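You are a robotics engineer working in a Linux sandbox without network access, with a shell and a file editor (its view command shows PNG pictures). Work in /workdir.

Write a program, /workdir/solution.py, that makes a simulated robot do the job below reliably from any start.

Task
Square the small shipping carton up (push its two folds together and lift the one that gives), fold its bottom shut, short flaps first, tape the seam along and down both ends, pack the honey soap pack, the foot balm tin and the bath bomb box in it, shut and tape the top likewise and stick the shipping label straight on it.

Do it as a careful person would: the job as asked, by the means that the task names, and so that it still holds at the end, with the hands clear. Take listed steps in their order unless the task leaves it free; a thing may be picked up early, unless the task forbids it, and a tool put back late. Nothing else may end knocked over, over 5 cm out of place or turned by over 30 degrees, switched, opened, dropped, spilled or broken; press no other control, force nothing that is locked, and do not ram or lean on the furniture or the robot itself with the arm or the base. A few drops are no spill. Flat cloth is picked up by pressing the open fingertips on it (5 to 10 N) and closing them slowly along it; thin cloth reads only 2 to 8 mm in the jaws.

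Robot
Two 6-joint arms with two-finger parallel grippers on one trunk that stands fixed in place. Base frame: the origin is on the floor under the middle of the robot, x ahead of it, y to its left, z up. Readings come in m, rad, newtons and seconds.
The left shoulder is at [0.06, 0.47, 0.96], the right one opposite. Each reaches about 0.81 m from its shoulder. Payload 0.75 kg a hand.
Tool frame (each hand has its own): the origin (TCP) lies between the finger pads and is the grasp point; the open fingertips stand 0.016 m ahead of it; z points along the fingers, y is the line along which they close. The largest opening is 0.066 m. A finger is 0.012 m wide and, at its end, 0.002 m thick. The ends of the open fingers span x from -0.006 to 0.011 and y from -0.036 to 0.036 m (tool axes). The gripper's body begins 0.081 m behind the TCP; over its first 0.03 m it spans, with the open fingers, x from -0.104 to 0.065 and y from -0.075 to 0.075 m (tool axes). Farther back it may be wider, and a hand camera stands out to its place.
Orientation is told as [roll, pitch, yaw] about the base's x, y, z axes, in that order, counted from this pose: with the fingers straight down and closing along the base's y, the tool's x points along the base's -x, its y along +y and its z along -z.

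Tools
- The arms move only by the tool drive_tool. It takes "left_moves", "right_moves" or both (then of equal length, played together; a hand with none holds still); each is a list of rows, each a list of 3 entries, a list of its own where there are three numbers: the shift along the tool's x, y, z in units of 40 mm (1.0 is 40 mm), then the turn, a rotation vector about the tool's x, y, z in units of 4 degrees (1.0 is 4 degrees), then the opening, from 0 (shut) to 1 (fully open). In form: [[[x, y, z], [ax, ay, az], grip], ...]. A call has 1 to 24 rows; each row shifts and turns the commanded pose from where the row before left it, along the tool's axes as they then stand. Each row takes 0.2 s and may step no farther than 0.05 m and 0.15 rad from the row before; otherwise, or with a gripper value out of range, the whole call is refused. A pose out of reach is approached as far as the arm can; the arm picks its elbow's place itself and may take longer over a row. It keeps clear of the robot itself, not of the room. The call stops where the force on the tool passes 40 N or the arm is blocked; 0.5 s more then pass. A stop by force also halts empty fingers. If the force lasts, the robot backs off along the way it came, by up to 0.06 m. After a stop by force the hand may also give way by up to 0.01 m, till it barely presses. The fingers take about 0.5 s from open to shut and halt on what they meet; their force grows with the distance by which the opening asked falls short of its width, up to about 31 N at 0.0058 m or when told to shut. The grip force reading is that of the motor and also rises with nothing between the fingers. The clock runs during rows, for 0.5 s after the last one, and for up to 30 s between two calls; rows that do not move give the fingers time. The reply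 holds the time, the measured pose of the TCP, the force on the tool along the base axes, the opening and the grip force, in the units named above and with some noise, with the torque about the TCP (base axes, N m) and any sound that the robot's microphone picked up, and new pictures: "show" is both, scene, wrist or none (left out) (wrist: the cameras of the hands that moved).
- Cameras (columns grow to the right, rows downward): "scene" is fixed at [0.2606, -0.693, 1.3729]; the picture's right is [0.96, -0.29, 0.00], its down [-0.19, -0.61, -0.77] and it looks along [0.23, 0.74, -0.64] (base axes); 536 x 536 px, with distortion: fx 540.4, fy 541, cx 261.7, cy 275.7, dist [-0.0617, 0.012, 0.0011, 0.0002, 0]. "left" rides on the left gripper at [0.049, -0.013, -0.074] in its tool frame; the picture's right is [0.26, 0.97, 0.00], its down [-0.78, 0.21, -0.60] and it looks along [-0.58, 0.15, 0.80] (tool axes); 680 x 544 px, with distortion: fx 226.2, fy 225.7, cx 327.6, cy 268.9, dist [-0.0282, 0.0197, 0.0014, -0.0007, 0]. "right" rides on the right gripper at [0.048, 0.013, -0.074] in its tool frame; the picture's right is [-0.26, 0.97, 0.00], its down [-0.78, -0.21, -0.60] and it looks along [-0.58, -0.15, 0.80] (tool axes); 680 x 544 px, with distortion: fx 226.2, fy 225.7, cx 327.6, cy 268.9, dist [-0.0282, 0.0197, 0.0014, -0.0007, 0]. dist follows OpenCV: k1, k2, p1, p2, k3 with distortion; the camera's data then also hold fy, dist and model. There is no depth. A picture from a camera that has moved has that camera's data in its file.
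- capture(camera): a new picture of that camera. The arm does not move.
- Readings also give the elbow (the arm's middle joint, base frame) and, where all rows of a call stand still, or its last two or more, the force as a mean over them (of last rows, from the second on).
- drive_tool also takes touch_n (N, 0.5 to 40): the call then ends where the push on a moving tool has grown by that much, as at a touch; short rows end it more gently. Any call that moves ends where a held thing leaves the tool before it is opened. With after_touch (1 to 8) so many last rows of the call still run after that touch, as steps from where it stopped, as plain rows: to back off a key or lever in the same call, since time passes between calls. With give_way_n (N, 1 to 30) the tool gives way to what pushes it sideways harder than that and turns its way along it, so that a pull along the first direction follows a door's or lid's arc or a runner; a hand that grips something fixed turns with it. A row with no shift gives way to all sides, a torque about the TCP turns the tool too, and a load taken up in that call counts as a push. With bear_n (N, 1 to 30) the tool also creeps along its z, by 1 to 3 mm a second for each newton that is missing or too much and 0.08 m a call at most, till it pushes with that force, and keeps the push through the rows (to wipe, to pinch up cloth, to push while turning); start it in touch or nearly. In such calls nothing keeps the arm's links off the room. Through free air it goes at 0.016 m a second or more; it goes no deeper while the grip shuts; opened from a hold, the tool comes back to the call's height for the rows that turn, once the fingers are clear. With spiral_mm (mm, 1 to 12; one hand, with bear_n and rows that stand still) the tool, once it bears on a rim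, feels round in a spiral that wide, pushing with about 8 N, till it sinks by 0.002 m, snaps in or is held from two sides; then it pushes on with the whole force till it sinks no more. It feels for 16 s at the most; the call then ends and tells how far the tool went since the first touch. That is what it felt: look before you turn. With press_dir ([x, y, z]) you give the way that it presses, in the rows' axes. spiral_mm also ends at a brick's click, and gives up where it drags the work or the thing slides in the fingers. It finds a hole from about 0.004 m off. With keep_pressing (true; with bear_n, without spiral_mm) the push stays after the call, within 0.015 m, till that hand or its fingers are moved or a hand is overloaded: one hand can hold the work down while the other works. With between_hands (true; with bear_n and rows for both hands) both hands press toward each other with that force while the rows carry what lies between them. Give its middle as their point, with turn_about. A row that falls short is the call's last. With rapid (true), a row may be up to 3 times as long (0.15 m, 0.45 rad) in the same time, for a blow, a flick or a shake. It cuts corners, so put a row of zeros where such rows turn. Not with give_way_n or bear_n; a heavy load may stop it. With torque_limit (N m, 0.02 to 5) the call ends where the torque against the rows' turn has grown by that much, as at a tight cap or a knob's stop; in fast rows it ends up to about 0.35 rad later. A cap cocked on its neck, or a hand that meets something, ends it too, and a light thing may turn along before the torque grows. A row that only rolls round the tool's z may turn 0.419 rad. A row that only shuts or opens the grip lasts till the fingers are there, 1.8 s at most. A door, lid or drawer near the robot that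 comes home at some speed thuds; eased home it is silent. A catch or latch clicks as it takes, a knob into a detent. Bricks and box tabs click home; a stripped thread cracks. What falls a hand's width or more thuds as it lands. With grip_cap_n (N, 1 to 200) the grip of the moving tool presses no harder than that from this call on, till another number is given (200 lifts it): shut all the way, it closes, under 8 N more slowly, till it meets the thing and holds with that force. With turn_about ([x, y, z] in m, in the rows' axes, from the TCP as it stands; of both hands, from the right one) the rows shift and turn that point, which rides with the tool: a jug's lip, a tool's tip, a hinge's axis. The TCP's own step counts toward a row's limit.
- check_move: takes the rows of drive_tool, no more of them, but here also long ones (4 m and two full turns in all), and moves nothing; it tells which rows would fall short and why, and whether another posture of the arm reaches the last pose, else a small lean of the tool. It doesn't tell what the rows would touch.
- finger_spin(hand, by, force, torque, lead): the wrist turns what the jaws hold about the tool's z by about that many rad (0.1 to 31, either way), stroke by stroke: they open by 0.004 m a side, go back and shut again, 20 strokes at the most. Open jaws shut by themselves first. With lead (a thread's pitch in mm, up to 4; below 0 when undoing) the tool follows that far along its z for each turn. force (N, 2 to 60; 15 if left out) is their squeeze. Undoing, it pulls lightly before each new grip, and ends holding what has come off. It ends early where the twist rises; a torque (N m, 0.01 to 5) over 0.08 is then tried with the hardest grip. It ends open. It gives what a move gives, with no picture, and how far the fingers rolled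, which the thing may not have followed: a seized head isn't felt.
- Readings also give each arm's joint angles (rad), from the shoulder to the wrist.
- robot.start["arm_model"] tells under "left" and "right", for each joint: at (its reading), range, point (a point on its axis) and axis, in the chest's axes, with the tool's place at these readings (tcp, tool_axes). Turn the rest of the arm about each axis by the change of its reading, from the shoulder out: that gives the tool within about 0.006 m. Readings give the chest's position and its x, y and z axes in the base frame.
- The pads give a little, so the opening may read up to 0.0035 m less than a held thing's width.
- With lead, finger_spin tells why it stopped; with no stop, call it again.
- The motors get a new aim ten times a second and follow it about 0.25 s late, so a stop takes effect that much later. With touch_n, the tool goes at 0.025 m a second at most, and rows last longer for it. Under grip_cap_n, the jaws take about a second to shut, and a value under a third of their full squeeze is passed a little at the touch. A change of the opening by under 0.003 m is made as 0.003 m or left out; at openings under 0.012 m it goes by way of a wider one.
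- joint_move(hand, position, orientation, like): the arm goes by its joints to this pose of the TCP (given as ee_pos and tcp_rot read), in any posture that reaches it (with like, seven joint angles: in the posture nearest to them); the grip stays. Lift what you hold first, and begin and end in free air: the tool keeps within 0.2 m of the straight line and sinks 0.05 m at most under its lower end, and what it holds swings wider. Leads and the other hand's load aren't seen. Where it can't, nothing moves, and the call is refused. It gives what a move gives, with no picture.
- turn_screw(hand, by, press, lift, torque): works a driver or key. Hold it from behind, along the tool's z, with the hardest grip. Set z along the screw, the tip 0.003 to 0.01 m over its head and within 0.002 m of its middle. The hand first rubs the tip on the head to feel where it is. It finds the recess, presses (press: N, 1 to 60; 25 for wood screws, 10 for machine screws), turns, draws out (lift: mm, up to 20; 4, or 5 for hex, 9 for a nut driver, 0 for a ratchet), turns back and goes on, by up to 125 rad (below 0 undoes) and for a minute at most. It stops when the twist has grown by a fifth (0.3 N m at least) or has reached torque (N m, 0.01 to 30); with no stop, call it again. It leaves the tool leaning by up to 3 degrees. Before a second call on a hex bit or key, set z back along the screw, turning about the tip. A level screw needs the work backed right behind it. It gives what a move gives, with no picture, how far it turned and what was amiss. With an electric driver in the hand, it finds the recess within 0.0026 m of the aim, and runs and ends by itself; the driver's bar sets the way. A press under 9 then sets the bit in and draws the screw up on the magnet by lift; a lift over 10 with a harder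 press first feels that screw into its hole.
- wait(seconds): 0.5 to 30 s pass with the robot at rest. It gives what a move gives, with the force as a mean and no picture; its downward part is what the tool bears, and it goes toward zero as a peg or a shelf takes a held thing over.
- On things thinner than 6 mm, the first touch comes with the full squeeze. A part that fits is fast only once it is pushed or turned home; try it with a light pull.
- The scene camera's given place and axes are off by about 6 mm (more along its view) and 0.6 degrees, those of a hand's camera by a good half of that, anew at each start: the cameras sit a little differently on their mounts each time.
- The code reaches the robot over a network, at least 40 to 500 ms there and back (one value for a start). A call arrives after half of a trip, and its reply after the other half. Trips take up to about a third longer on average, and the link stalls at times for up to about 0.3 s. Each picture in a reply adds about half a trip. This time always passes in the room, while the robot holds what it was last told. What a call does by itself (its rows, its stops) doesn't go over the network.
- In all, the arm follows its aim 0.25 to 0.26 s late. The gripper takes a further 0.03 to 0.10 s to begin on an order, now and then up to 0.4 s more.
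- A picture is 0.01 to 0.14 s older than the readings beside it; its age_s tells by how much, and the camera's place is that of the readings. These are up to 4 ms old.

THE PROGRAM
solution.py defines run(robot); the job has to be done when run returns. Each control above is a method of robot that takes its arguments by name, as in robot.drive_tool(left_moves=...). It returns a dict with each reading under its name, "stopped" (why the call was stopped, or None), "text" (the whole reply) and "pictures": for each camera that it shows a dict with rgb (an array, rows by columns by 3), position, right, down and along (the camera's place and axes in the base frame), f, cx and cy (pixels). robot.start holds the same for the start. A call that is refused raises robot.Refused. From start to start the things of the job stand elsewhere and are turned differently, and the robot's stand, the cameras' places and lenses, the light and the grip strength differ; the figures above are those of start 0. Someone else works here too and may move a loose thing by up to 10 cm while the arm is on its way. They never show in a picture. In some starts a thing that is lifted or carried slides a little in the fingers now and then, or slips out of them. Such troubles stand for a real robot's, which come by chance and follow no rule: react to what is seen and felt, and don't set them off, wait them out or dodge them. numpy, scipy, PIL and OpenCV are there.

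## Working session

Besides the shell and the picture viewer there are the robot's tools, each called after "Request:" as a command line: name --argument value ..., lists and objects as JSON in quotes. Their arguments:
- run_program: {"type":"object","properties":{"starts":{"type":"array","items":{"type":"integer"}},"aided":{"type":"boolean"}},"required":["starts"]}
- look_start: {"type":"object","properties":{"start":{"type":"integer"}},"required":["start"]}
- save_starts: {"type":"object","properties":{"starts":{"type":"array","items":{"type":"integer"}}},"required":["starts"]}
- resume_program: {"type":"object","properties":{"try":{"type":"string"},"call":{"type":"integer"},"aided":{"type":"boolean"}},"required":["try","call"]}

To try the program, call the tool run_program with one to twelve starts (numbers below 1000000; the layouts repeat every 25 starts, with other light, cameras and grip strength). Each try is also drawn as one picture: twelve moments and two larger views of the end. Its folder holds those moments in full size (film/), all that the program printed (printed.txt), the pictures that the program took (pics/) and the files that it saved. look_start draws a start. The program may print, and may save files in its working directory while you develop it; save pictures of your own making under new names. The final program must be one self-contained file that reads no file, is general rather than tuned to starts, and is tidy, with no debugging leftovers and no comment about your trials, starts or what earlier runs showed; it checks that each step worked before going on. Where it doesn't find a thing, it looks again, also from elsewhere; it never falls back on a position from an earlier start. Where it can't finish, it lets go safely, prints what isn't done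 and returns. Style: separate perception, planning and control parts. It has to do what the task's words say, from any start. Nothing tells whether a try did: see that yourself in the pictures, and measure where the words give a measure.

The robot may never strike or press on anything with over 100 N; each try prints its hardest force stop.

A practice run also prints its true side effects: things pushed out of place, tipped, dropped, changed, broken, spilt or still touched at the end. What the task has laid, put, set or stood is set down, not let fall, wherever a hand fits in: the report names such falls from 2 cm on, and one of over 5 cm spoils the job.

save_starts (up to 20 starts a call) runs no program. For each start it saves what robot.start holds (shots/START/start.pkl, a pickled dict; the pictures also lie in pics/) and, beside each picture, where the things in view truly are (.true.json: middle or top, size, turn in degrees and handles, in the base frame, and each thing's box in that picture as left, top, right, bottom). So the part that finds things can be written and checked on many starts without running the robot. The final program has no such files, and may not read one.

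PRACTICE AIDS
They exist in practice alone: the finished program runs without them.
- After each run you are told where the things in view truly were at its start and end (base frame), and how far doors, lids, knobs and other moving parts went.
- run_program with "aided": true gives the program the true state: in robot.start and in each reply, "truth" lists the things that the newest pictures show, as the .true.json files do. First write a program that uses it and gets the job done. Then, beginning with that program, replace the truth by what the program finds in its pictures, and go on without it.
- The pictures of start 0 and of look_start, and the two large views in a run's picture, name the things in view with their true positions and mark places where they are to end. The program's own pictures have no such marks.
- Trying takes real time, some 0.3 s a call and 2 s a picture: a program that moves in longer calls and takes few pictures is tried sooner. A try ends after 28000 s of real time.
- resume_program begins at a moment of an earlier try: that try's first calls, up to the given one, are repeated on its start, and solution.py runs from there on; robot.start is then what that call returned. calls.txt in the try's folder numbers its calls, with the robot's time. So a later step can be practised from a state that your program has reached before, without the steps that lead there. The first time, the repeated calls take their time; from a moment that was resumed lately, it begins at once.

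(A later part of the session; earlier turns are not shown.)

```bash
cd /workdir && cat src/d_ways.py
```

```text
from c_see import *

# ======================================================================
# Planning: the ways of the hands for each piece of work
#
# A way is a list of poses that begins in free air. Where a piece of work
# can be done in several ways, they come in the order of preference.
# ======================================================================

PINCH_OPENING = 0.036
FRICTION_RADIUS = 0.15
GUN_HANG = 51.2 * DEG
GUN_GRIP = np.array([-0.195, 0.032, -0.007])
GUN_END = np.array([-0.258, 0.032, 0.0])
ROLLER_IN_HAND = np.array([0.164, 0.032, 0.119])
ROLLER_RADIUS = 0.012
GUN_HANDLE = 0.02
TURNING_AXIS = -0.028
LABEL_ASIDE = 0.032
LABEL_DROOP = 13 * DEG
LABEL_HANG = 33
CREASE_FORCE = (6.0, 6.0, 4.5, 4.5)


def ramp(value, *points):
    """Piecewise linear through (value, result) points."""
    return np.interp(value, *zip(*points))


def steps(first, last, size):
    return np.linspace(first, last, 1 + max(1, int(np.ceil(abs(last - first) / size))))


def carry(thing, goal, lift, flip=np.zeros(3)):
    """A thing's places as it is lifted, turned by flip about its own axes, and set down at the goal."""
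    yaw = azimuth_of((goal.R @ (thing.R @ turn(flip)).T)[:, 0]) * DEG
    shift = goal.middle - thing.middle
    size = max(np.linalg.norm(shift) / 0.06, abs(yaw) / 0.3, np.linalg.norm(flip) / 0.3, 1)
    aloft = [thing.centred(thing.middle + f * shift, about_z(f * yaw) @ thing.R @ turn(f * flip)) for f in steps(0, 1, 1 / size)]
    return [thing] + [place.resting(TABLE + lift) for place in aloft[:-1] + [goal]] + [goal]


def holding(grip, places):
    """The poses of a hand that keeps its grip on a thing through its places."""
    return [grip.carried(places[0], place) for place in places]


def bracing(pose, way):
    """The poses of a hand that stays where it is and takes up the level pushes of the other hand's way."""
    return [pose.but(push=pose.push - other.push * (1, 1, 0)) for other in way]


def watch_ways(hand, point, nearest):
    """Where a hand's camera has a point in the part of its picture that the fingers leave free."""
    toward = azimuth_of(point - SHOULDER[hand])
    for distance, elevation, swerve in itertools.product(nearest + np.array([0, 0.08, 0.16]), (58, 45, 72, 30), (0, 25, -25)):
        yield [Pose(point, aim(toward + SIDE[hand] * swerve, elevation), OPEN).back(distance)]


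def twins(good):
    """The good with its axes turned in each way that leaves its shape as it is."""
    return [good.at(good.p, good.R @ about_z(a * DEG)) for a in range(0, 360, good.symmetry or 30)]


def grip_on(good, tilt):
    """A grip across the top of one of the goods, along its y, with the wrist tilted toward its x."""
    R = good.R @ axes(-np.sin(tilt * DEG) * X - np.cos(tilt * DEG) * Z, X)
    return tip_at(good.p + (good.shape[..., 2].max() - 0.015) * good.R[:, 2], R, np.ptp(good.shape[..., 1]) + 0.004)


def transfer_way(grip, places):
    """Come from above, take a thing through its places, and leave upward."""
    way = holding(grip, places)
    return [grip.but(0.06 * Z, OPEN), grip.but(width=OPEN)] + way[1:] + [way[-2].but(0.02 * Z)]


def slots(carton, good, arrangement):
    """Places for one of the goods in the carton, out of the short flaps' sweep, and the grips that fit in there.

    The hand leans toward the carton's middle, both across and along the seam.
    """
    end, side = arrangement
    for along, across in {SOAP.name: ((-0.03, -0.027), (-0.03, 0.027)), TIN.name: ((0.03, -0.033 * side),),
                          BOMB.name: ((0.028, 0.033 * side),)}[good.name]:
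        R = carton.R @ about_y((-8 if end * along > 0 else 4) * DEG) @ about_z(-np.sign(across) * 90 * DEG)
        goal = good.centred(carton.middle + carton.R @ (end * along, across, 0), R).resting(TABLE + 2 * CARD + 0.006)
        yield goal, grip_on(goal, 20)


def drag_ways(places, pin):
    """Slide the flat carton under the shut fingertips, pressed on a point that is counted from its middle."""
    points = [np.append((place.middle + place.R @ pin)[:2], TABLE + 2 * CARD + 0.002) for place in places]
    for yaw in (0, 90, -90, 180):
        way = [tip_at(point, aim(yaw, 90), 0.0) for point in points]
        yield [way[0].but(0.05 * Z)] + way + [way[-1].but(0.05 * Z)]


def trailing_places(carton, pin, yaw):
    """The flat carton's places as it swings round behind a point that is dragged sideways."""
    pivot = carton.middle - carton.R @ pin * FRICTION_RADIUS ** 2 / (pin @ pin)
    return [carton.carried(Pose(pivot, np.eye(3)), Pose(pivot, about_z(a * DEG))) for a in steps(0, yaw, 6)]


def stop_pose(carton, elevation):
    """The left fingertips on the table, against the lying carton's near fold."""
    c, s = np.cos(elevation * DEG), np.sin(elevation * DEG)
    point = carton.p - (LENGTH / 2 + CARD * np.sin(carton.fold * DEG) + 0.011 * s) * carton.R[:, 0]
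    return tip_at(np.append(point[:2], TABLE + 0.006 * c), aim(carton.azimuth, elevation), OPEN, -4 * Z)


def stop_way(carton):
    outside = stop_pose(carton, 70 if carton.fold < 45 else 45).but(-0.005 * carton.R[:, 0], push=(0, 0, 0))
    return [outside.but(0.035 * Z), outside]


def stop_leaving_way(carton):
    """The stop at the upright near wall, and its way out from under that wall before it leans over."""
    stop, seam = stop_pose(carton.bent(0, 90), 45), carton.R[:, 0]
    return [stop, stop.but(-0.015 * seam + 0.03 * Z, push=(0, 0, 0)), stop.but(-0.12 * seam + 0.16 * Z, push=(0, 0, 0))]


def far_fold(carton, fold):
    """Where the far and the left wall of the lying carton meet when it is opened to an angle."""
    return carton.p + carton.R @ (LENGTH / 2 * X + WIDTH * heading(fold))


def opening_way(carton, most=0.0):
    """Push the far fold toward the near one and lift it, so that the creases give and it stays a little open.

    The fingertips' leading corners meet the fold between its two layers, where the push has most leverage.
    """
    seam, R = carton.R[:, 0], aim(carton.azimuth + 180, 58)

    def pose(fold, force):
        return tip_at(far_fold(carton, fold) + 0.0035 * seam - 0.004 * Z, R, OPEN, -force * seam)

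    outside, leaving = pose(2, 0).but(0.012 * seam), pose(22, 0).but(0.025 * seam)
    return ([outside.but(0.035 * Z), outside.but(-0.001 * Z), outside, pose(2, 2)]
            + [pose(a, most * ramp(a, (20, 1), (60, 0.62))) for a in (2, 5, 10, 20, 30, 45, 60)]
            + [pose(45, 7), pose(30, 4), pose(24, 2), leaving])


def straddle_pose(carton, fold, push=(0, 0)):
    """The right hand astride the far fold, one finger on the far wall and one on the left wall."""
    seam = carton.R[:, 0]
    place = far_fold(carton, fold) - ramp(fold, (70, 0.03), (92, 0.022), (135, 0.002)) * seam + 0.007 * Z
    return Pose(place, aim(carton.azimuth + 180, 70, 90), OPEN, -push[0] * seam - push[1] * Z)


def bending_ways(carton):
    """The three parts of opening the carton wide: half way, to square, and beyond so that it comes back square."""
    seam, start = carton.R[:, 0], min(carton.fold, 85)
    beside = straddle_pose(carton, start).but(0.02 * seam + 0.003 * Z)
    half = [beside.but(0.04 * Z), beside] + [straddle_pose(carton, a, (4, 0)) for a in steps(start, max(start, 50), 10)]
    square = [straddle_pose(carton, a, (5, ramp(a, (80, 0), (92, 10)))) for a in steps(max(start, 50), 92, 10)]
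    beyond = [straddle_pose(carton, a, (ramp(a, (92, 5), (105, 1), (135, 4)), ramp(a, (100, 20), (115, 8), (137, 13))))
              for a in steps(92, 137, 8)]
    back = [straddle_pose(carton, a).but(0.004 * Z) for a in (135, 120, 105)]
    return half, square, beyond + back + [back[-1].but(0.05 * Z)]


def pinch_ways(carton, side, places=(0.0,), tilts=(0, 20, -20, 35, -35)):
    """Onto a flap's free edge, at a place along its hinge."""
    hinge, along, _ = carton.hinge(side)
    outward, _ = carton.flap_axes(side, carton.flap(side))
    for tilt, place, facing in itertools.product(np.array(tilts) * DEG, places, (1, -1)):
        R = axes(np.sin(tilt) * along - np.cos(tilt) * outward, facing * along)
        grip = Pose(hinge + 0.06 * outward + place * along, R, PINCH_OPENING)
        yield [grip.but(0.04 * outward - 0.025 * np.sin(tilt) * along), grip]


def lugging_way(pinch, places):
    """Pinch a flap and take the carton through its places by it."""
    return pinch[:1] + holding(pinch[1], places) + [pinch[0].carried(places[0], places[-1])]


def shaping_ways(shapes, side):
    """Pinch a flap and keep hold of it while the carton goes through these shapes."""
    for ways in zip(*(pinch_ways(shape, side) for shape in shapes)):
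        yield ways[0][:1] + [way[1] for way in ways] + ways[-1][:1]


def corner_ways(places, hand, elevations, height, force):
    """The open fingertips astride an upright corner, so that two hands hold the shut carton along its diagonal."""
    side = SIDE[hand]
    point = side * ((LENGTH / 2 + CARD) * X - (WIDTH / 2 + CARD) * Y + OPEN / 2 * heading(125)) + height * Z

    def pose(place, elevation, facing, gap=0.0):
        ahead, tips = side * place.R @ heading(145), facing * place.R @ heading(55)
        down = np.tan(elevation * DEG) * (tips * tips[2] - Z)
        return tip_at(place.middle + place.R @ point - (gap + 0.008 * np.sin(np.arctan(np.linalg.norm(down)))) * ahead,
                      axes(ahead + down, cross(tips, ahead + down)), OPEN, (gap == 0) * force * side * place.R @ heading(162))

    for how in itertools.product(elevations, (1, -1)):
        first, last = ([pose(place, *how, 0.04).but(0.04 * Z), pose(place, *how, 0.008)] for place in (places[0], places[-1]))
        yield first + [pose(place, *how) for place in places] + last[::-1]


def turning_places(carton, sense):
    """The carton's places as it is lifted off its open flaps, turned over about its diagonal and set down."""
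    axis = Pose(carton.middle + TURNING_AXIS * Z, np.eye(3))
    places = [carton.carried(axis, Pose(np.append(axis.p[:2], TABLE + 0.18), turn(sense * a * carton.R @ heading(145))))
              for a in steps(0, np.pi, 0.3)]
    return [carton] + places + [places[-1].resting(TABLE + 0.002)]


def finger_on_flap(carton, side, angle, radius, elevation, lean, facing):
    """A fingertip just over a flap's outer face. The hand comes from outside and leans along the hinge."""
    hinge, along, out = carton.hinge(side)
    outward, face = carton.flap_axes(side, angle)
    ahead = -np.cos(elevation * DEG) * out - np.sin(elevation * DEG) * Z
    R = axes(np.cos(lean * DEG) * ahead - np.sin(lean * DEG) * along, facing * along)
    return tip_at(hinge + radius * outward + 0.003 * face, R), R[:, 1] * np.sign(-R[:, 1] @ out)


def creasing_push(carton, side, angle):
    """The push that folds a flap on to an angle."""
    return -ramp(angle - carton.flap(side), (0, 0), (15, CREASE_FORCE[side])) * carton.flap_axes(side, angle)[1]


def hook_way(carton, side):
    """Bend a short flap far into the carton, so that it stays level. The outer finger's pad does not slide on the card
    and so keeps the carton square. The hand leans to the right, for which its tips keep to the left."""
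    facing, way = 1 if side == NEAR else -1, []
    for a in steps(min(carton.flap(side), 80) - 12, 162, 15):
        pose, inward = finger_on_flap(carton, side, a, ramp(a, (30, 0.062), (90, 0.052), (162, 0.049)),
                                      ramp(a, (0, 70), (45, 75), (90, 85), (135, 88), (160, 98)), 32 * facing, facing)
        way.append(pose.but(0.015 * inward + 0.048 * carton.across, 0.03, creasing_push(carton, side, a)))
    return [way[0].back(0.03)] + way


def fork_pose(carton, side, place, width, *finger):
    pose, inward = finger_on_flap(carton, side, *finger)
    return pose.but(place * carton.R[:, 0] - width / 2 * inward, width)


def fork_ways(carton, side, place):
    """Fold a long flap down with the upper finger; the lower one ends against the wall."""
    out = carton.wall(side)[2]
    for lean, facing in itertools.product((0, 20, -20, 35, -35), (1, -1)):
        way = [fork_pose(carton, side, place, ramp(a, (-30, 0.03), (20, OPEN)), a, ramp(a, (20, 0.062), (50, 0.049), (90, 0.047)),
                         ramp(a, (-45, 25), (0, 40), (20, 50)), lean, facing).but(push=creasing_push(carton, side, a))
               for a in steps(min(carton.flap(side), 60) - 15, 90, 13)]
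        yield [way[0].but(0.01 * out + 0.02 * Z)] + way + [way[-1].but(-0.003 * out)]


def steady_ways(carton):
    """Hold the shut carton by its left top edge, clear of the tape."""
    out = carton.wall(LEFT)[2]
    for lean, place, facing in itertools.product((0, 20, 35), (0.04, 0.0), (1, -1)):
        pose = fork_pose(carton, LEFT, place, 0.045, 90, 0.032, 48, lean, facing)
        yield [pose.but(0.02 * out + 0.04 * Z), pose.but(0.01 * out + 0.02 * Z), pose]


def hold_ways(carton):
    """Close both long flaps with one finger on each, near the end where the tape arrives last."""
    seam = carton.R[:, 0]
    for lean, facing in itertools.product((0.0, 0.15, 0.3), (-1, 1)):
        way = [tip_at(seam_point(carton, -0.07, 0, 0.064 * np.cos(a * DEG)),
                      axes(ramp(a, (50, lean + 0.3), (80, lean)) * seam - Z, facing * seam),
                      min(OPEN, 2 * (0.079 - 0.064 * np.sin(a * DEG)))) for a in steps(45, 90, 10)]
        yield [way[0].back(0.04)] + way


def gun_ways(gun):
    """Onto the lying gun's handle from above, and up until the gun hangs free."""
    for swerve in (0, 6, -6, 12, -12):
        grip = Pose(gun.p + gun.R @ GUN_GRIP, axes(-Z, gun.R @ heading(swerve)), 0.046)
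        yield [grip.but(0.07 * Z), grip, grip.but(0.26 * Z)]


def on_handle_end(gun, ahead, tilt, facing):
    """The jaws on the end of the gun's handle, where it can swing right through between them."""
    fingers = np.sin(tilt * DEG) * unit(ahead * (1, 1, 0)) - np.cos(tilt * DEG) * Z
    return Pose(gun.p + gun.R @ GUN_END, axes(fingers, facing * cross(gun.R[:, 1], fingers)), 0.046)


def salvaging_ways(gun, facing):
    """Onto the end of the fallen gun's handle, and up, or up and over its nose, until the gun dangles."""
    nose = unit(gun.R[:, 0] * (1, 1, 0))
    for tilt, ahead in itertools.product((0, 20, -20, 35, -35, -48), (0.0, 0.12, 0.24)):
        grip, upright = (on_handle_end(gun, nose, a, facing) for a in (tilt, 0))
        grip = grip.but((TABLE + 0.023 - grip.p[2]) * Z)
        yield [grip.back(0.07), grip, upright.but(0.29 * Z + ahead * nose)]


def dangling_gun(facing):
    """The gun in tool axes, as it hangs by the end of its handle."""
    R = np.stack([Z, facing * Y, -facing * X], 1)
    return GUN.at(-R @ GUN_END, R)


def laying_down_way(home, facing):
    """Swing the dangling gun's nose forward, stand it on the table, and lower the handle round it."""
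    arc = [on_handle_end(home.at(home.p, home.R @ about_y(a * DEG)).resting(), home.R[:, 0], ramp(a, (20, 0), (75, 50)), facing)
           for a in steps(75, 4, 11)]
    return [arc[-1].but(0.29 * Z), arc[0].but(0.03 * Z)] + arc + [arc[-1].but(0.1 * Z)]


def gun_in_hand():
    """The tape gun in tool axes, as it hangs from a hand that took it from above."""
    nose = np.array([np.sin(GUN_HANG), 0, np.cos(GUN_HANG)])
    return GUN_FROM_AHEAD.at(ROLLER_IN_HAND, np.stack([nose, -Y, cross(nose, -Y)], 1))


def tape_ways(carton, gun):
    """The legs of a taping stroke for a gun given in tool axes: up the far wall, along the top, down the near wall.

    Each leg is the way up to where the roller is just off the card, and the way over which it rolls.
    """
    seam, end = carton.R[:, 0], LENGTH / 2 + CARD + ROLLER_RADIUS

    def roller(along, up, lean, push=(0, 0)):
        c, s = np.cos(lean * DEG), np.sin(lean * DEG)
        nose, roll = s * seam - c * Z, c * seam + s * Z
        R = np.stack([nose, roll, cross(nose, roll)], 1) @ gun.R.T
        return Pose(seam_point(carton, along, 0, up) - R @ gun.p, R, 0.0, push[0] * seam + push[1] * Z)

    far = ([roller(end + 0.015, 0.06, -5).but(-0.03 * carton.across), roller(end + 0.022, -0.02, -8), roller(end + 0.012, -0.063, -10)],
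           [roller(end, up, -10, (-force, 0)) for up, force in ((-0.063, 6.5), (-0.012, 6.5), (-0.003, 4))])
    top = ([roller(end + 0.003, 0.022, -8), roller(0.1, 0.024, -6), roller(0.1, 0.017, -5)],
           [roller(along, ROLLER_RADIUS, lean, (0, -8)) for along, lean in ((0.1, -5), (0.055, 0), (-0.005, 8), (-0.055, 10), (-0.104, 10))])
    near = ([roller(-0.104, 0.022, 35), roller(-end - 0.012, 0.02, 50), roller(-end - 0.012, -0.006, 57)],
            [roller(-end, up, 57, (6.5, 0)) for up in (-0.006, -0.065)])
    return far, top, near, ([roller(-0.15, -0.065, 40), roller(-0.18, -0.03, 25), roller(-0.19, 0.04, 10)], [])


def peeling_ways(label):
    """Onto the label's free end, and up and over the feeder so that it peels off."""
    ahead = label.R[:, 0]
    for swerve, elevation, roll in itertools.product((0, -20, -35, 20), (20, 30), (-90, 90)):
        R = aim(azimuth_of(ahead), elevation, roll)
        grip = Pose(label.p - 0.055 * ahead + 0.005 * Z, R @ about_y(swerve * DEG * np.sign(R[2, 1])), 0.024)
        yield ([grip.but(-0.035 * ahead + 0.04 * Z), grip.but(-0.03 * ahead + 0.012 * Z), grip]
               + [grip.but(x * ahead + z * Z) for x, z in ((0.002, 0.015), (0.012, 0.04), (0.025, 0.07), (0.025, 0.1), (0, 0.15))])


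def label_in_hand(label, grip):
    """The peeled label in tool axes: it stands out from between the pads, and droops."""
    R = label.R @ about_y(np.arccos(abs(grip.R[2, 1])) + LABEL_DROOP)
    return label.at(grip.p + 0.055 * R[:, 0], R).carried(grip, ORIGIN)


def label_place(carton):
    """The label as it is to lie on the carton: along the seam, on the left flap."""
    return LABEL.at(seam_point(carton, 0, LABEL_ASIDE), carton.R)


def laying_way(carton, label):
    """Touch down with the far end of a label given in tool axes, lower the held end round it, and draw the fingers out."""
    seam, end = carton.R[:, 0], label_place(carton).p + 0.057 * carton.R[:, 0]
    R = carton.R @ about_y(LABEL_HANG * DEG) @ label.R.T
    arc = [Pose(end + 0.111 * (np.sin(a * DEG) * Z - np.cos(a * DEG) * seam) + 0.002 * Z, R, 0.0) for a in steps(LABEL_HANG, 6, 9)]
    loose = arc[-1].but(0.004 * Z, 0.012)
    return [arc[0].but(0.04 * Z)] + arc + [loose, loose.but(-0.04 * seam + 0.006 * Z), loose.but(-0.05 * seam + 0.07 * Z)]


def dabbing_ways(carton, places):
    """The shut fingertips over places along the label, and down on each."""
    label = label_place(carton)
    for elevation, swerve, roll in itertools.product((60, 48), (20, 0, 40), (0, 180, 90, -90)):
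        R = aim(carton.azimuth + 90 + swerve, elevation, roll)
        spots = [tip_at(label.p + label.R @ (along, across, 0.003), R, 0.0) for along, across in places]
        yield [spots[0].but(0.05 * Z)] + [spot.but(lift * Z) for spot in spots for lift in (0.014, 0.0, 0.014)]
```

```bash
cd /workdir && cat src/d_plan.py
```

```text
from d_ways import *

# ======================================================================
# Planning: postures, ways through free air and choice among ways of working
# ======================================================================

AMPLE = 0.012
ENOUGH = 0.005
LAST_RESORT = 0.001
PARKING_LIFT, PACKING_LIFT = 0.1, 0.185
TILTS = (0, 20, -20, -38, 34, 50)
ASIDE, BETWEEN = np.array([0.5, 0.42]), np.array([0.38, 0.05])
DABS = ((0.03, 0), (0.0, 0), (-0.025, 0), (-0.048, 0), (0.048, 0))
ARRANGEMENTS = list(itertools.product((1, -1), repeat=2))
REST = np.array([5.0, -25.0, 110.0, 0.0, 85.0, -60.0]) * DEG
SURVEY = np.array([[45, 15, 85, 5, 60, 10], [70, -10, 100, -20, 70, 115], [65, 10, 110, -40, 80, -25],
                   [75, -20, 145, 85, -35, 90], [45, 15, 100, 160, -40, -5], [15, 0, 110, -155, -50, -20],
                   [35, 25, 70, -160, -90, 15], [-10, -5, 120, 0, 65, -90]]) * DEG


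def leeway(qs):
    """How far a series of postures keeps from joint limits, jumps, a straight wrist and the own forearm, in m."""
    limits = 0.1 * np.minimum(qs - JOINT_MIN, JOINT_MAX - qs).min()
    smooth = 0.03 * (1.5 - np.abs(np.diff(qs, axis=0)).max(initial=0))
    straight = 0.1 * (np.abs(qs[:, 4]).min() - 0.06)
    cramped = 0.1 * (2.2 - np.abs(qs[:, 4]) - 0.45 * np.maximum(0, np.sign(qs[:, 4]) * -np.cos(qs[:, 5]))).min()
    return min(limits, smooth, straight, cramped)


def sweep(linkage, first, last, width, held):
    """The blocks of an arm, and of what it holds, on the way from one posture to another."""
    found = []
    for q in np.linspace(first, last, 2 + int(np.abs(last - first).max() / (5 * DEG))):
        pose = linkage.forward(q)
        found += [arm_blocks(linkage, q, width), pose.p + held @ pose.R.T]
    return np.concatenate(found)


def halts(linkage, first, last):
    """Postures that cut a swing into pieces over which the hand keeps near a straight line."""
    places = np.array([linkage.forward(q).p for q in np.linspace(first, last, 9)])
    stray = np.linalg.norm(places - np.linspace(places[0], places[-1], 9), axis=1).max()
    if stray < 0.14 and places[:, 2].min() > places[[0, -1], 2].min() - 0.03:
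        return [last]
    middle = (first + last) / 2
    return halts(linkage, first, middle) + halts(linkage, middle, last)


def ways_out(linkage, q):
    """Postures above and behind a posture, by way of which it may be left or reached."""
    pose = linkage.forward(q)
    poses = [pose.but(0.06 * Z), pose.but(0.14 * Z), pose.back(0.06), pose.back(0.06).but(0.1 * Z)]
    found = [other for other in (linkage.nearest(p, q) for p in poses) if other is not None and np.abs(other - q).max() < 1.5]
    return [q] + found + [q - np.array([0, 0.35, 0, 0, 0, 0]), np.concatenate([[q[0] / 2, -0.3, 1.45], q[3:]])]


def route(linkage, start, goal, width, obstacles, held=NOTHING):
    """Postures by which the arm swings clear of the obstacles from one posture to another."""
    outs, ins = ways_out(linkage, start), ways_out(linkage, goal)
    paths = [[start, a, b, goal] for a in outs for b in ins]
    paths += [[start, a, middle, b, goal] for a in outs for b in ins for middle in (outs[-1], ins[-1])]
    paths.sort(key=lambda path: sum(0.3 + np.abs((b - a) * (2, 2, 2, 1, 1, 0.5)).max()
                                    for a, b in zip(path, path[1:]) if a is not b))
    known = {}

    def room(a, b):
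        if (id(a), id(b)) not in known:
            known[id(a), id(b)] = clearance(sweep(linkage, a, b, width, held), obstacles)
        return known[id(a), id(b)]

    tightest = min(room(start, start), room(goal, goal))
    for wanted in (0.025, 0.012, 0.004):
        for path in paths:
            if all(room(a, b) >= min(wanted, room(a, a) - 0.002, room(b, b) - 0.002) and room(b, b) >= min(wanted, tightest)
                   for a, b in zip(path, path[1:])):
                return [q for a, b in zip(path, path[1:]) if a is not b for q in halts(linkage, a, b)]
    raise Failed("no free way for the arm")


def spot_of(carton):
    return np.append(carton.middle[:2], carton.azimuth)


def apart(spot, other):
    return np.linalg.norm((spot - other) * (1, 1, 0.002))


class Stroke:
    """A way that a hand can follow: its postures, the blocks of the arm at each, and the least room it leaves.

    The partner is the other hand's stroke, and the places are those of the thing that is moved.
    """

    def __init__(self, room, hand=None, way=None, postures=None, blocks=None, partner=None, places=()):
        self.room, self.hand, self.way = room, hand, way
        self.postures, self.blocks, self.partner, self.places = postures, blocks, partner, places

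    @property
    def hands(self):
        return {self.hand} | (set() if self.partner is None else self.partner.hands)

    @property
    def swept(self):
        return np.concatenate([self.blocks.reshape(-1, 8, 3), NOTHING if self.partner is None else self.partner.swept]
                              + [place.blocks() for place in self.places])


def best(strokes, wanted=AMPLE):
    """The first stroke with the room that is wanted, or else the one with the most."""
    top = Stroke(-1.0)
    for stroke in strokes:
        top = max(top, stroke, key=lambda one: one.room)
        if top.room >= wanted:
            break
    return top


class Planner:
    """Chooses among ways, and chooses where the carton is to stand for them."""

    def __init__(self, world):
        self.world = world
        self.linkage = {hand: world.rig.linkage(hand) for hand in HANDS}
        self.fixed = np.concatenate([TRUNK, world.leaflet.blocks()])
        self.gun = gun_in_hand()
        self.floor, self.wariness, self.shunned = -1.0, 0.0, []

    def obstacles(self, moved):
        """The fixed things, and the loose ones but for the carton and those that are named as moved."""
        return np.concatenate([self.fixed] + [thing.bulk() for name, thing in self.world.things.items()
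                                              if name not in ("carton", LABEL.name, *moved)])

    def granted(self, hand, postures):
        """The room to the trunk as the robot reckons it from its uncorrected readings; it refuses to go where there is none."""
        return clearance(np.concatenate([body_blocks(Linkage(hand), q) for q in postures]), TRUNK) - self.wariness

    def strokes(self, hand, ways, near=NOTHING, partner=None, together=False, held=NOTHING, others=NOTHING, places=(), moved=()):
        """Strokes along the ways. The fingers may touch what is near; the partner moves along or has ended its way."""
        linkage, near, around = self.linkage[hand], np.concatenate([near, TABLE_TOP]), self.obstacles(moved)
        others = np.concatenate([around, others])
        for way in ways:
            slack = min([AMPLE if partner is None else partner.room] + [linkage.slack(pose) for pose in way])
            if slack <= max(self.floor, 0.0):
                yield Stroke(slack - AMPLE)
                continue
            for qs in np.unwrap([linkage.postures(pose) for pose in way], axis=0).swapaxes(0, 1):
                room = min([slack, leeway(qs)] + [LAST_RESORT for q in self.shunned if np.abs(qs[0] - q).max() < 0.1])
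                if room <= max(self.floor, 0.0):
                    yield Stroke(room - AMPLE)
                    continue
                bodies = np.array([body_blocks(linkage, q) for q in qs])
                blocks = np.concatenate([bodies, [np.concatenate([finger_blocks(p), p.p + held @ p.R.T]) for p in way]], 1)
                room = min(room, clearance(blocks.reshape(-1, 8, 3), others, AMPLE),
                           clearance(bodies.reshape(-1, 8, 3), near, AMPLE) + 0.008)
                if room > self.floor and clearance(bodies.reshape(-1, 8, 3), TRUNK) < 0.04:
                    room = min(room, self.granted(hand, qs))
                if places and room > self.floor:
                    allowance = max(0.002, 0.008 - clearance(places[0].blocks(), around, AMPLE))
                    room = min(room, clearance(np.concatenate([place.blocks() for place in places]), around, AMPLE) + allowance)
                if partner is not None and room > self.floor:
                    pairs = zip(blocks, partner.blocks) if together else [(blocks.reshape(-1, 8, 3), partner.blocks[-1])]
                    room = min([room] + [clearance(a, b, 0.025) - 0.005 for a, b in pairs])
                yield Stroke(room, hand, way, qs, blocks, partner, places)

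    def pair(self, first, second):
        """The best stroke of those that second gives for each of the first strokes as its partner."""
        return best(stroke for one in first
                    for stroke in (second(one) if one.room > max(self.floor, 0.0) else [one]))

    def both(self, left_ways, right_ways, places):
        """The right hand's stroke, with the left hand's as its partner that moves along."""
        right_ways = list(right_ways)
        return self.pair(self.strokes("left", left_ways, places=places),
                         lambda left: self.strokes("right", right_ways, NOTHING, left, True, places=places))

    def watch(self, hand, point, distance, obstacles):
        return best(self.strokes(hand, watch_ways(hand, point, distance), others=obstacles + 0.03 * Z))

    def putting(self, hand, grip, lift, obstacles=NOTHING, moved=GOODS_NAMES):
        return best(self.strokes(hand, [[grip.but(lift * Z), grip]], others=obstacles, moved=moved))

    def transfer(self, good, goals, lift, obstacles, moved):
        """The stroke that takes one of the goods to the first goal, given with its grip, that a hand can bring it to."""
        picks = {}

        def strokes():
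            for (goal, grip), hand in ((pair, hand) for pair in itertools.islice(goals, 700) for hand in HANDS):
                if self.putting(hand, grip, lift, obstacles, moved).room <= 0:
                    continue
                for k, twin in sorted(enumerate(twins(good)), key=lambda one: -one[1].R[:, 0] @ goal.R[:, 0]):
                    pick = grip.carried(goal, twin)
                    key = hand, k, round(pick.R[2, 0], 2)
                    if key not in picks:
                        picks[key] = self.putting(hand, pick.but(width=OPEN), lift, obstacles, moved).room
                    if picks[key] > 0:
                        places = carry(twin, goal, lift)
                        yield from self.strokes(hand, [transfer_way(pick, places)], others=obstacles, places=places, moved=moved)

        return best(strokes(), ENOUGH)

    def arranging(self, carton, arrangement):
        """The room that the left hand has to bring the goods into the carton in an arrangement."""
        return min(max(self.putting("left", grip, PACKING_LIFT).room for _, grip in slots(carton, good, arrangement))
                   for good in GOODS)

    def arrangement(self, carton):
        return max(ARRANGEMENTS, key=lambda one: self.arranging(carton, one))

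    def packing(self, carton):
        yield Stroke(self.arranging(carton, self.arrangement(carton)))

    def packing_in(self, good, carton, arrangement, moved=()):
        return self.transfer(good, slots(carton, good, arrangement), PACKING_LIFT, carton.blocks(), [good.name, *moved])

    def free_places(self, good, near):
        """Places for one of the goods on the free table, the nearest to a point first."""
        spots = map(np.array, itertools.product(np.arange(0.22, 0.63, 0.025), np.arange(-0.15, 0.55, 0.025)))
        taken = np.concatenate([self.obstacles([good.name]), self.world.carton.blocks()])
        for spot, yaw in itertools.product(sorted(spots, key=lambda one: np.linalg.norm(one - near)), (0, 45, 90, 135)):
            if yaw < max(good.symmetry, 1):
                goal = good.centred(spot, about_z((azimuth_of(SHOULDER["left"][:2] - spot) + yaw) * DEG)).resting(TABLE + 0.002)
                if self.world.margin(goal.blocks()) > 0.02 and clearance(goal.blocks(), taken) > 0.03:
                    yield goal

    def putting_down(self, good, goals):
        grips = ((twin, grip_on(twin, tilt)) for goal in goals for tilt in TILTS for twin in twins(goal))
        return self.transfer(good, grips, PARKING_LIFT, self.world.carton.blocks(), [good.name])

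    def parking(self, good, carton, moved):
        """The stroke that takes one of the goods to where it is out of the way and can be packed from later.

        If no hand reaches both places, the stroke takes it to where the left hand can go on with it.
        """
        arrangement = self.arrangement(carton)
        aside = (goal for goal in self.free_places(good, ASIDE) if self.packing_in(goal, carton, arrangement, moved).room > ENOUGH)
        between = (goal for goal in self.free_places(good, BETWEEN) if np.linalg.norm(goal.p - good.p) > 0.05
                   and self.putting("left", grip_on(goal, 20).but(width=OPEN), PARKING_LIFT, moved=[good.name]).room > ENOUGH)
        return best((self.putting_down(good, goals) for goals in (itertools.islice(aside, 12), between)), 0.8 * ENOUGH)

    def drag(self, carton, goal):
        """The stroke that turns the flat carton toward a goal by one of its corners, or else shifts it there."""
        yaw = np.clip(goal.azimuth - carton.azimuth, -30, 30)
        corners = [np.array([x, 0, z]) for x in (0.165, -0.165) for z in (0.105, -0.105, 0.0)] if abs(yaw) > 2.5 else []
        turns = sorted(((trailing_places(carton, pin, share * yaw), pin) for pin in corners for share in (1, 0.5)),
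                       key=lambda one: apart(spot_of(one[0][-1]) * (1, 1, 3), spot_of(goal) * (1, 1, 3)))
        shifts = [(carry(carton, carton.centred(carton.middle + share * (goal.middle - carton.middle)), 0.0), along * X)
                  for share in (1, 0.5) for along in (0.0, 0.05, -0.05)]
        return best((stroke for places, pin in turns + shifts for hand in HANDS[::-1]
                     if min(self.world.margin(np.array([place.middle + place.R @ pin, place.middle])) for place in places) > 0.015
                     for stroke in self.strokes(hand, drag_ways(places, pin), places=places)), ENOUGH)

    def opening(self, carton):
        """The right hand's stroke that first opens the flat carton, with the left hand's stop as its partner."""
        return self.pair(self.strokes("left", [stop_way(carton)]),
                         lambda stop: self.strokes("right", [opening_way(carton)], partner=stop))

    def bending(self, carton):
        """The right hand's stroke that opens the carton wide, with the left hand's stop as its partner."""
        stop = best(self.strokes("left", [stop_way(carton) + stop_leaving_way(carton)]))
        stroke = best(self.strokes("right", [sum(bending_ways(carton), [])]))
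        stroke.partner, stroke.room = stop, min(stroke.room, stop.room)
        return stroke

    def lugging(self, carton, *goals, lift=0.0, flip=np.zeros(3)):
        """The stroke of a hand that takes the carton by a flap to the first of the goals that it can."""
        blocks, pinches = carton.blocks(), []
        for hand, side in (("left", NEAR), ("right", FAR), ("left", LEFT), ("right", RIGHT)):
            for way in pinch_ways(carton, side, (0.0, 0.025, -0.025), (0, 20, -20, 35, -35, 48, -48)):
                if (carton.flap(side) < 20 and best(self.strokes(hand, [way])).room > max(self.floor, 0.0)
                        and clearance(way[1].p + HAND_BODY @ way[1].R.T, blocks, 0.01) > 0.003):
                    pinches.append((hand, way))
        return best((stroke for goal in goals if pinches for places in [carry(carton, goal, lift, flip)] for hand, way in pinches
                     for stroke in self.strokes(hand, [lugging_way(way, places)], places=places)), 0.008)

    def caging(self, carton, goal):
        """Both hands slide the shut carton to a goal."""
        places = carry(carton, goal, 0.0)
        return self.both(*(corner_ways(places, hand, (45, 30, 60), 0.005, 7) for hand in HANDS), places)

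    def moving(self, carton, goal):
        """The stroke that brings the carton to a goal, or else the first of two that do."""
        mover = self.drag if carton.flat else self.caging if carton.shut else self.lugging
        direct = mover(carton, goal)
        if direct.room > ENOUGH / 2:
            return direct
        ends = spot_of(carton), spot_of(goal)
        shifts = itertools.product(np.arange(-0.12, 0.07, 0.03), np.arange(-0.12, 0.13, 0.04), range(-60, 61, 20))
        vias = (carton.placed(spot, spot[2]) for spot in sorted((np.mean(ends, 0) + shift for shift in shifts),
                                                                key=lambda one: sum(apart(one, end) ** 2 for end in ends)))
        for via in itertools.islice((via for via in vias if self.footing(via) > 0), 60):
            first = mover(carton, via)
            if first.room > ENOUGH / 2 and mover(via, goal).room > ENOUGH / 2:
                return first
        return direct

    def shaping(self, shapes, left, right):
        """Both hands pinch opposite flaps and take the carton through these shapes."""
        return self.both(shaping_ways(shapes, left), shaping_ways(shapes, right), shapes)

    def truing(self, carton):
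        return self.shaping([carton, carton.bent(0, 90 + 2 * np.sign(90 - carton.fold)).centred(carton.middle)], NEAR, FAR)

    def splaying(self, carton):
        start = carton.flap([LEFT, RIGHT])
        return self.shaping([carton.folded([LEFT, RIGHT], start + f * (-75 - start)) for f in steps(0, 1, 0.2)], LEFT, RIGHT)

    def turning(self, carton):
        """Both hands squeeze the carton and turn it over."""
        return best(self.both(*(corner_ways(places, hand, (20,), TURNING_AXIS, 12) for hand in HANDS), places)
                    for places in (turning_places(carton, sense) for sense in (1, -1)))

    def standing_up(self, carton, station):
        """The stroke that stands the lying carton up, at its station or near it. As it may sag in the pinch,
        places come first to which it gets well clear of the feeder."""
        nearby = (station.placed(carton.middle + (x, y, 0), carton.azimuth + yaw)
                  for yaw, x, y in itertools.product((30, 60, 0, -30), (0, -0.05), (0.05, 0, -0.05)))
        flip, feeder = -np.pi / 2 * X, self.world.things[FEEDER.name].blocks()
        goals = sorted((goal for goal in (station, *nearby) if self.footing(goal) > 0),
                       key=lambda goal: -min(clearance(place.blocks(), feeder) for place in carry(carton, goal, 0.025, flip)[2:]))
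        return self.lugging(carton, *goals, lift=0.025, flip=flip)

    def squaring(self, carton, station):
        yield self.opening(carton)
        yield self.bending(carton.bent(0, 20))
        slid = carton.at(carton.p - 0.03 * carton.R[:, 0])
        shapes = [place.bent(0, fold).blocks() for place in (carton, slid) for fold in (20, 60, 100, 135)]
        yield Stroke(clearance(np.concatenate(shapes), self.obstacles(())) - 0.004)
        yield self.standing_up(slid.bent(0, 90), station)
        yield self.standing_up(carton.bent(0, 90), station)

    def short_flap(self, carton, side):
        """One hand pinches another flap, then the other hand hooks the short flap."""
        hand, brace = HANDS if side == NEAR else HANDS[::-1]
        hook = best(self.strokes(hand, [hook_way(carton, side)]))
        if hook.room <= max(self.floor, 0.0):
            return hook
        pinches = pinch_ways(carton, FAR, (0.04, 0.025)) if side == NEAR else pinch_ways(carton, LEFT, (0.06, 0.03, 0.0))
        return self.pair(self.strokes(brace, pinches, carton.blocks()),
                         lambda pinch: self.strokes(hand, [hook.way], partner=pinch))

    def long_flaps(self, carton):
        """One hand folds its flap and stays on it while the other folds its own. A pinch braces a first flap that is fresh."""
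        near = carton.folded([RIGHT, LEFT], 90).blocks()
        first, second = sorted((("right", RIGHT), ("left", LEFT)), key=lambda one: carton.flap(one[1]) < BENT)

        def at(place):
            def forks(hand, side, partner=None):
                return self.strokes(hand, fork_ways(carton, side, place), near, partner)

            pinches = self.strokes("left", pinch_ways(carton, LEFT, (-place,)), near)
            leading = best(forks(*first)) if carton.flap(first[1]) > BENT else self.pair(pinches, lambda one: forks(*first, one))
            return self.pair([leading], lambda one: forks(*second, one))

        return best(map(at, (0.0, -0.03)))

    def hold(self, carton):
        return best(self.strokes("left", hold_ways(carton), carton.folded(range(4), 90).blocks()))

    def taping(self, carton):
        """The gun's stroke from the far to the near end, as the gun was last seen to hang."""
        way = [pose for coming, rolling in tape_ways(carton, self.gun) for pose in coming + rolling]
        return best(self.strokes("right", [way], carton.blocks(), held=self.gun.bulk(), moved=[GUN.name]))

    def steady(self, carton, taping):
        """The left hand's stroke that holds the carton while the gun goes over its second half."""
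        return best(self.strokes("left", steady_ways(carton), carton.blocks(), others=taping.blocks[10:].reshape(-1, 8, 3)))

    def fetching(self, gun):
        return best(self.strokes("right", gun_ways(gun), others=self.world.carton.blocks(), moved=[GUN.name]))

    def salvaging(self, gun, facing):
        return best(self.strokes("right", salvaging_ways(gun, facing), others=self.world.carton.blocks(), moved=[GUN.name]))

    def laying_down(self, home, facing):
        places = (home.at(home.p - nearer * home.R[:, 0], about_z(yaw * DEG) @ home.R)
                  for yaw, nearer in itertools.product((0, 15, -15), (0.0, 0.025, 0.05)))
        return best(self.strokes("right", (laying_down_way(place, facing) for place in places), moved=[GUN.name]), ENOUGH)

    def peeling(self, label, carton):
        """The left hand's stroke that takes the label off the feeder, in a grip with which it can be laid, too."""
        def with_laying(stroke):
            if stroke.room > max(self.floor, 0.0):
                laying = self.laying(carton, label_in_hand(label, stroke.way[2]))
                stroke.room = min(stroke.room, laying.room, self.dabbing(carton, DABS[:1], laying).room if laying.way else 0.0)
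            return stroke

        feeder = self.world.things[FEEDER.name].blocks()
        return best(map(with_laying, self.strokes("left", peeling_ways(label), feeder, others=carton.blocks(), moved=[FEEDER.name])), 0.008)

    def laying(self, carton, label):
        return best(self.strokes("left", [laying_way(carton, label)], carton.blocks()))

    def dabbing(self, carton, places, laying=None):
        """The right hand's stroke that presses the label on; the left hand may still hold it."""
        holder = NOTHING if laying is None else laying.blocks[-4:].reshape(-1, 8, 3)
        return best(self.strokes("right", dabbing_ways(carton, places), carton.blocks(), others=holder))

    def labelling(self, carton):
        yield self.dabbing(carton, DABS)
        yield self.peeling(self.world.things[LABEL.name], carton)

    def short_flaps(self, carton):
        square = carton.bent(0, 90).centred(carton.middle)
        if carton.flap(FAR) < LEVEL:
            yield self.short_flap(square.folded(NEAR, 90), FAR)
        if carton.flap(NEAR) < LEVEL:
            yield self.short_flap(square, NEAR)
            yield self.truing(carton)

    def sealing(self, carton):
        shut = carton.folded(range(4), 90)
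        taping = self.taping(shut)
        yield taping
        yield self.hold(shut)
        yield self.steady(shut, taping) if taping.way else taping
        if min(carton.flap([RIGHT, LEFT])) < BENT:
            yield self.long_flaps(carton.folded([FAR, NEAR], 90))

    def footing(self, carton):
        """The room that a standing carton has to the table's edges and to the fixed things."""
        blocks, overhang = carton.blocks(), 0.045 if carton.shut or carton.angles[5] > BENT else 0.02
        return min((self.world.margin(blocks[:4]) + overhang) / 2, clearance(blocks, self.obstacles(()), AMPLE))

    def room_for(self, carton, work, floor=-1.0):
        """The least room in a piece of work; the count stops as soon as it is down to the floor."""
        self.floor, room = floor, self.footing(carton)
        strokes = work(carton)
        while room > floor and (stroke := next(strokes, None)):
            room = min(room, stroke.room)
        self.floor = -1.0
        return room

    def station(self, carton, work, azimuths):
        """The carton turned and shifted to a place nearby where the work has room, and that room."""
        def room_at(spot, floor):
            return self.room_for(carton.placed(spot, spot[2]), work, floor)

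        top = here = spot_of(carton)
        room = self.room_for(carton, work)
        spots = list(map(np.array, itertools.product(np.arange(0.28, 0.58, 0.03), np.arange(-0.32, 0.2, 0.03), azimuths)))
        for size in (None, 0.015, 0.015, 0.008, 0.008):
            if size:
                spots = [top + np.array(step) * (size, size, 400 * size) for step in itertools.product((-1, 0, 1), repeat=3)]
            for spot in sorted(spots, key=lambda one: apart(one, here)):
                if room < 0.008 and (found := room_at(spot, floor := max(room, -0.03) + 0.0005)) > floor:
                    top, room = spot, found
        floor = min(room, 0.008) - 0.002
        for step in np.diag([0.01, 0.01, 3.0]):
            up, down = (len(list(itertools.takewhile(lambda k: room_at(top + k * way, floor) > floor, (1, 2, 3))))
                        for way in (step, -step))
            top = top + step * (up - down) / 2
        return carton.placed(top, top[2]), room
```

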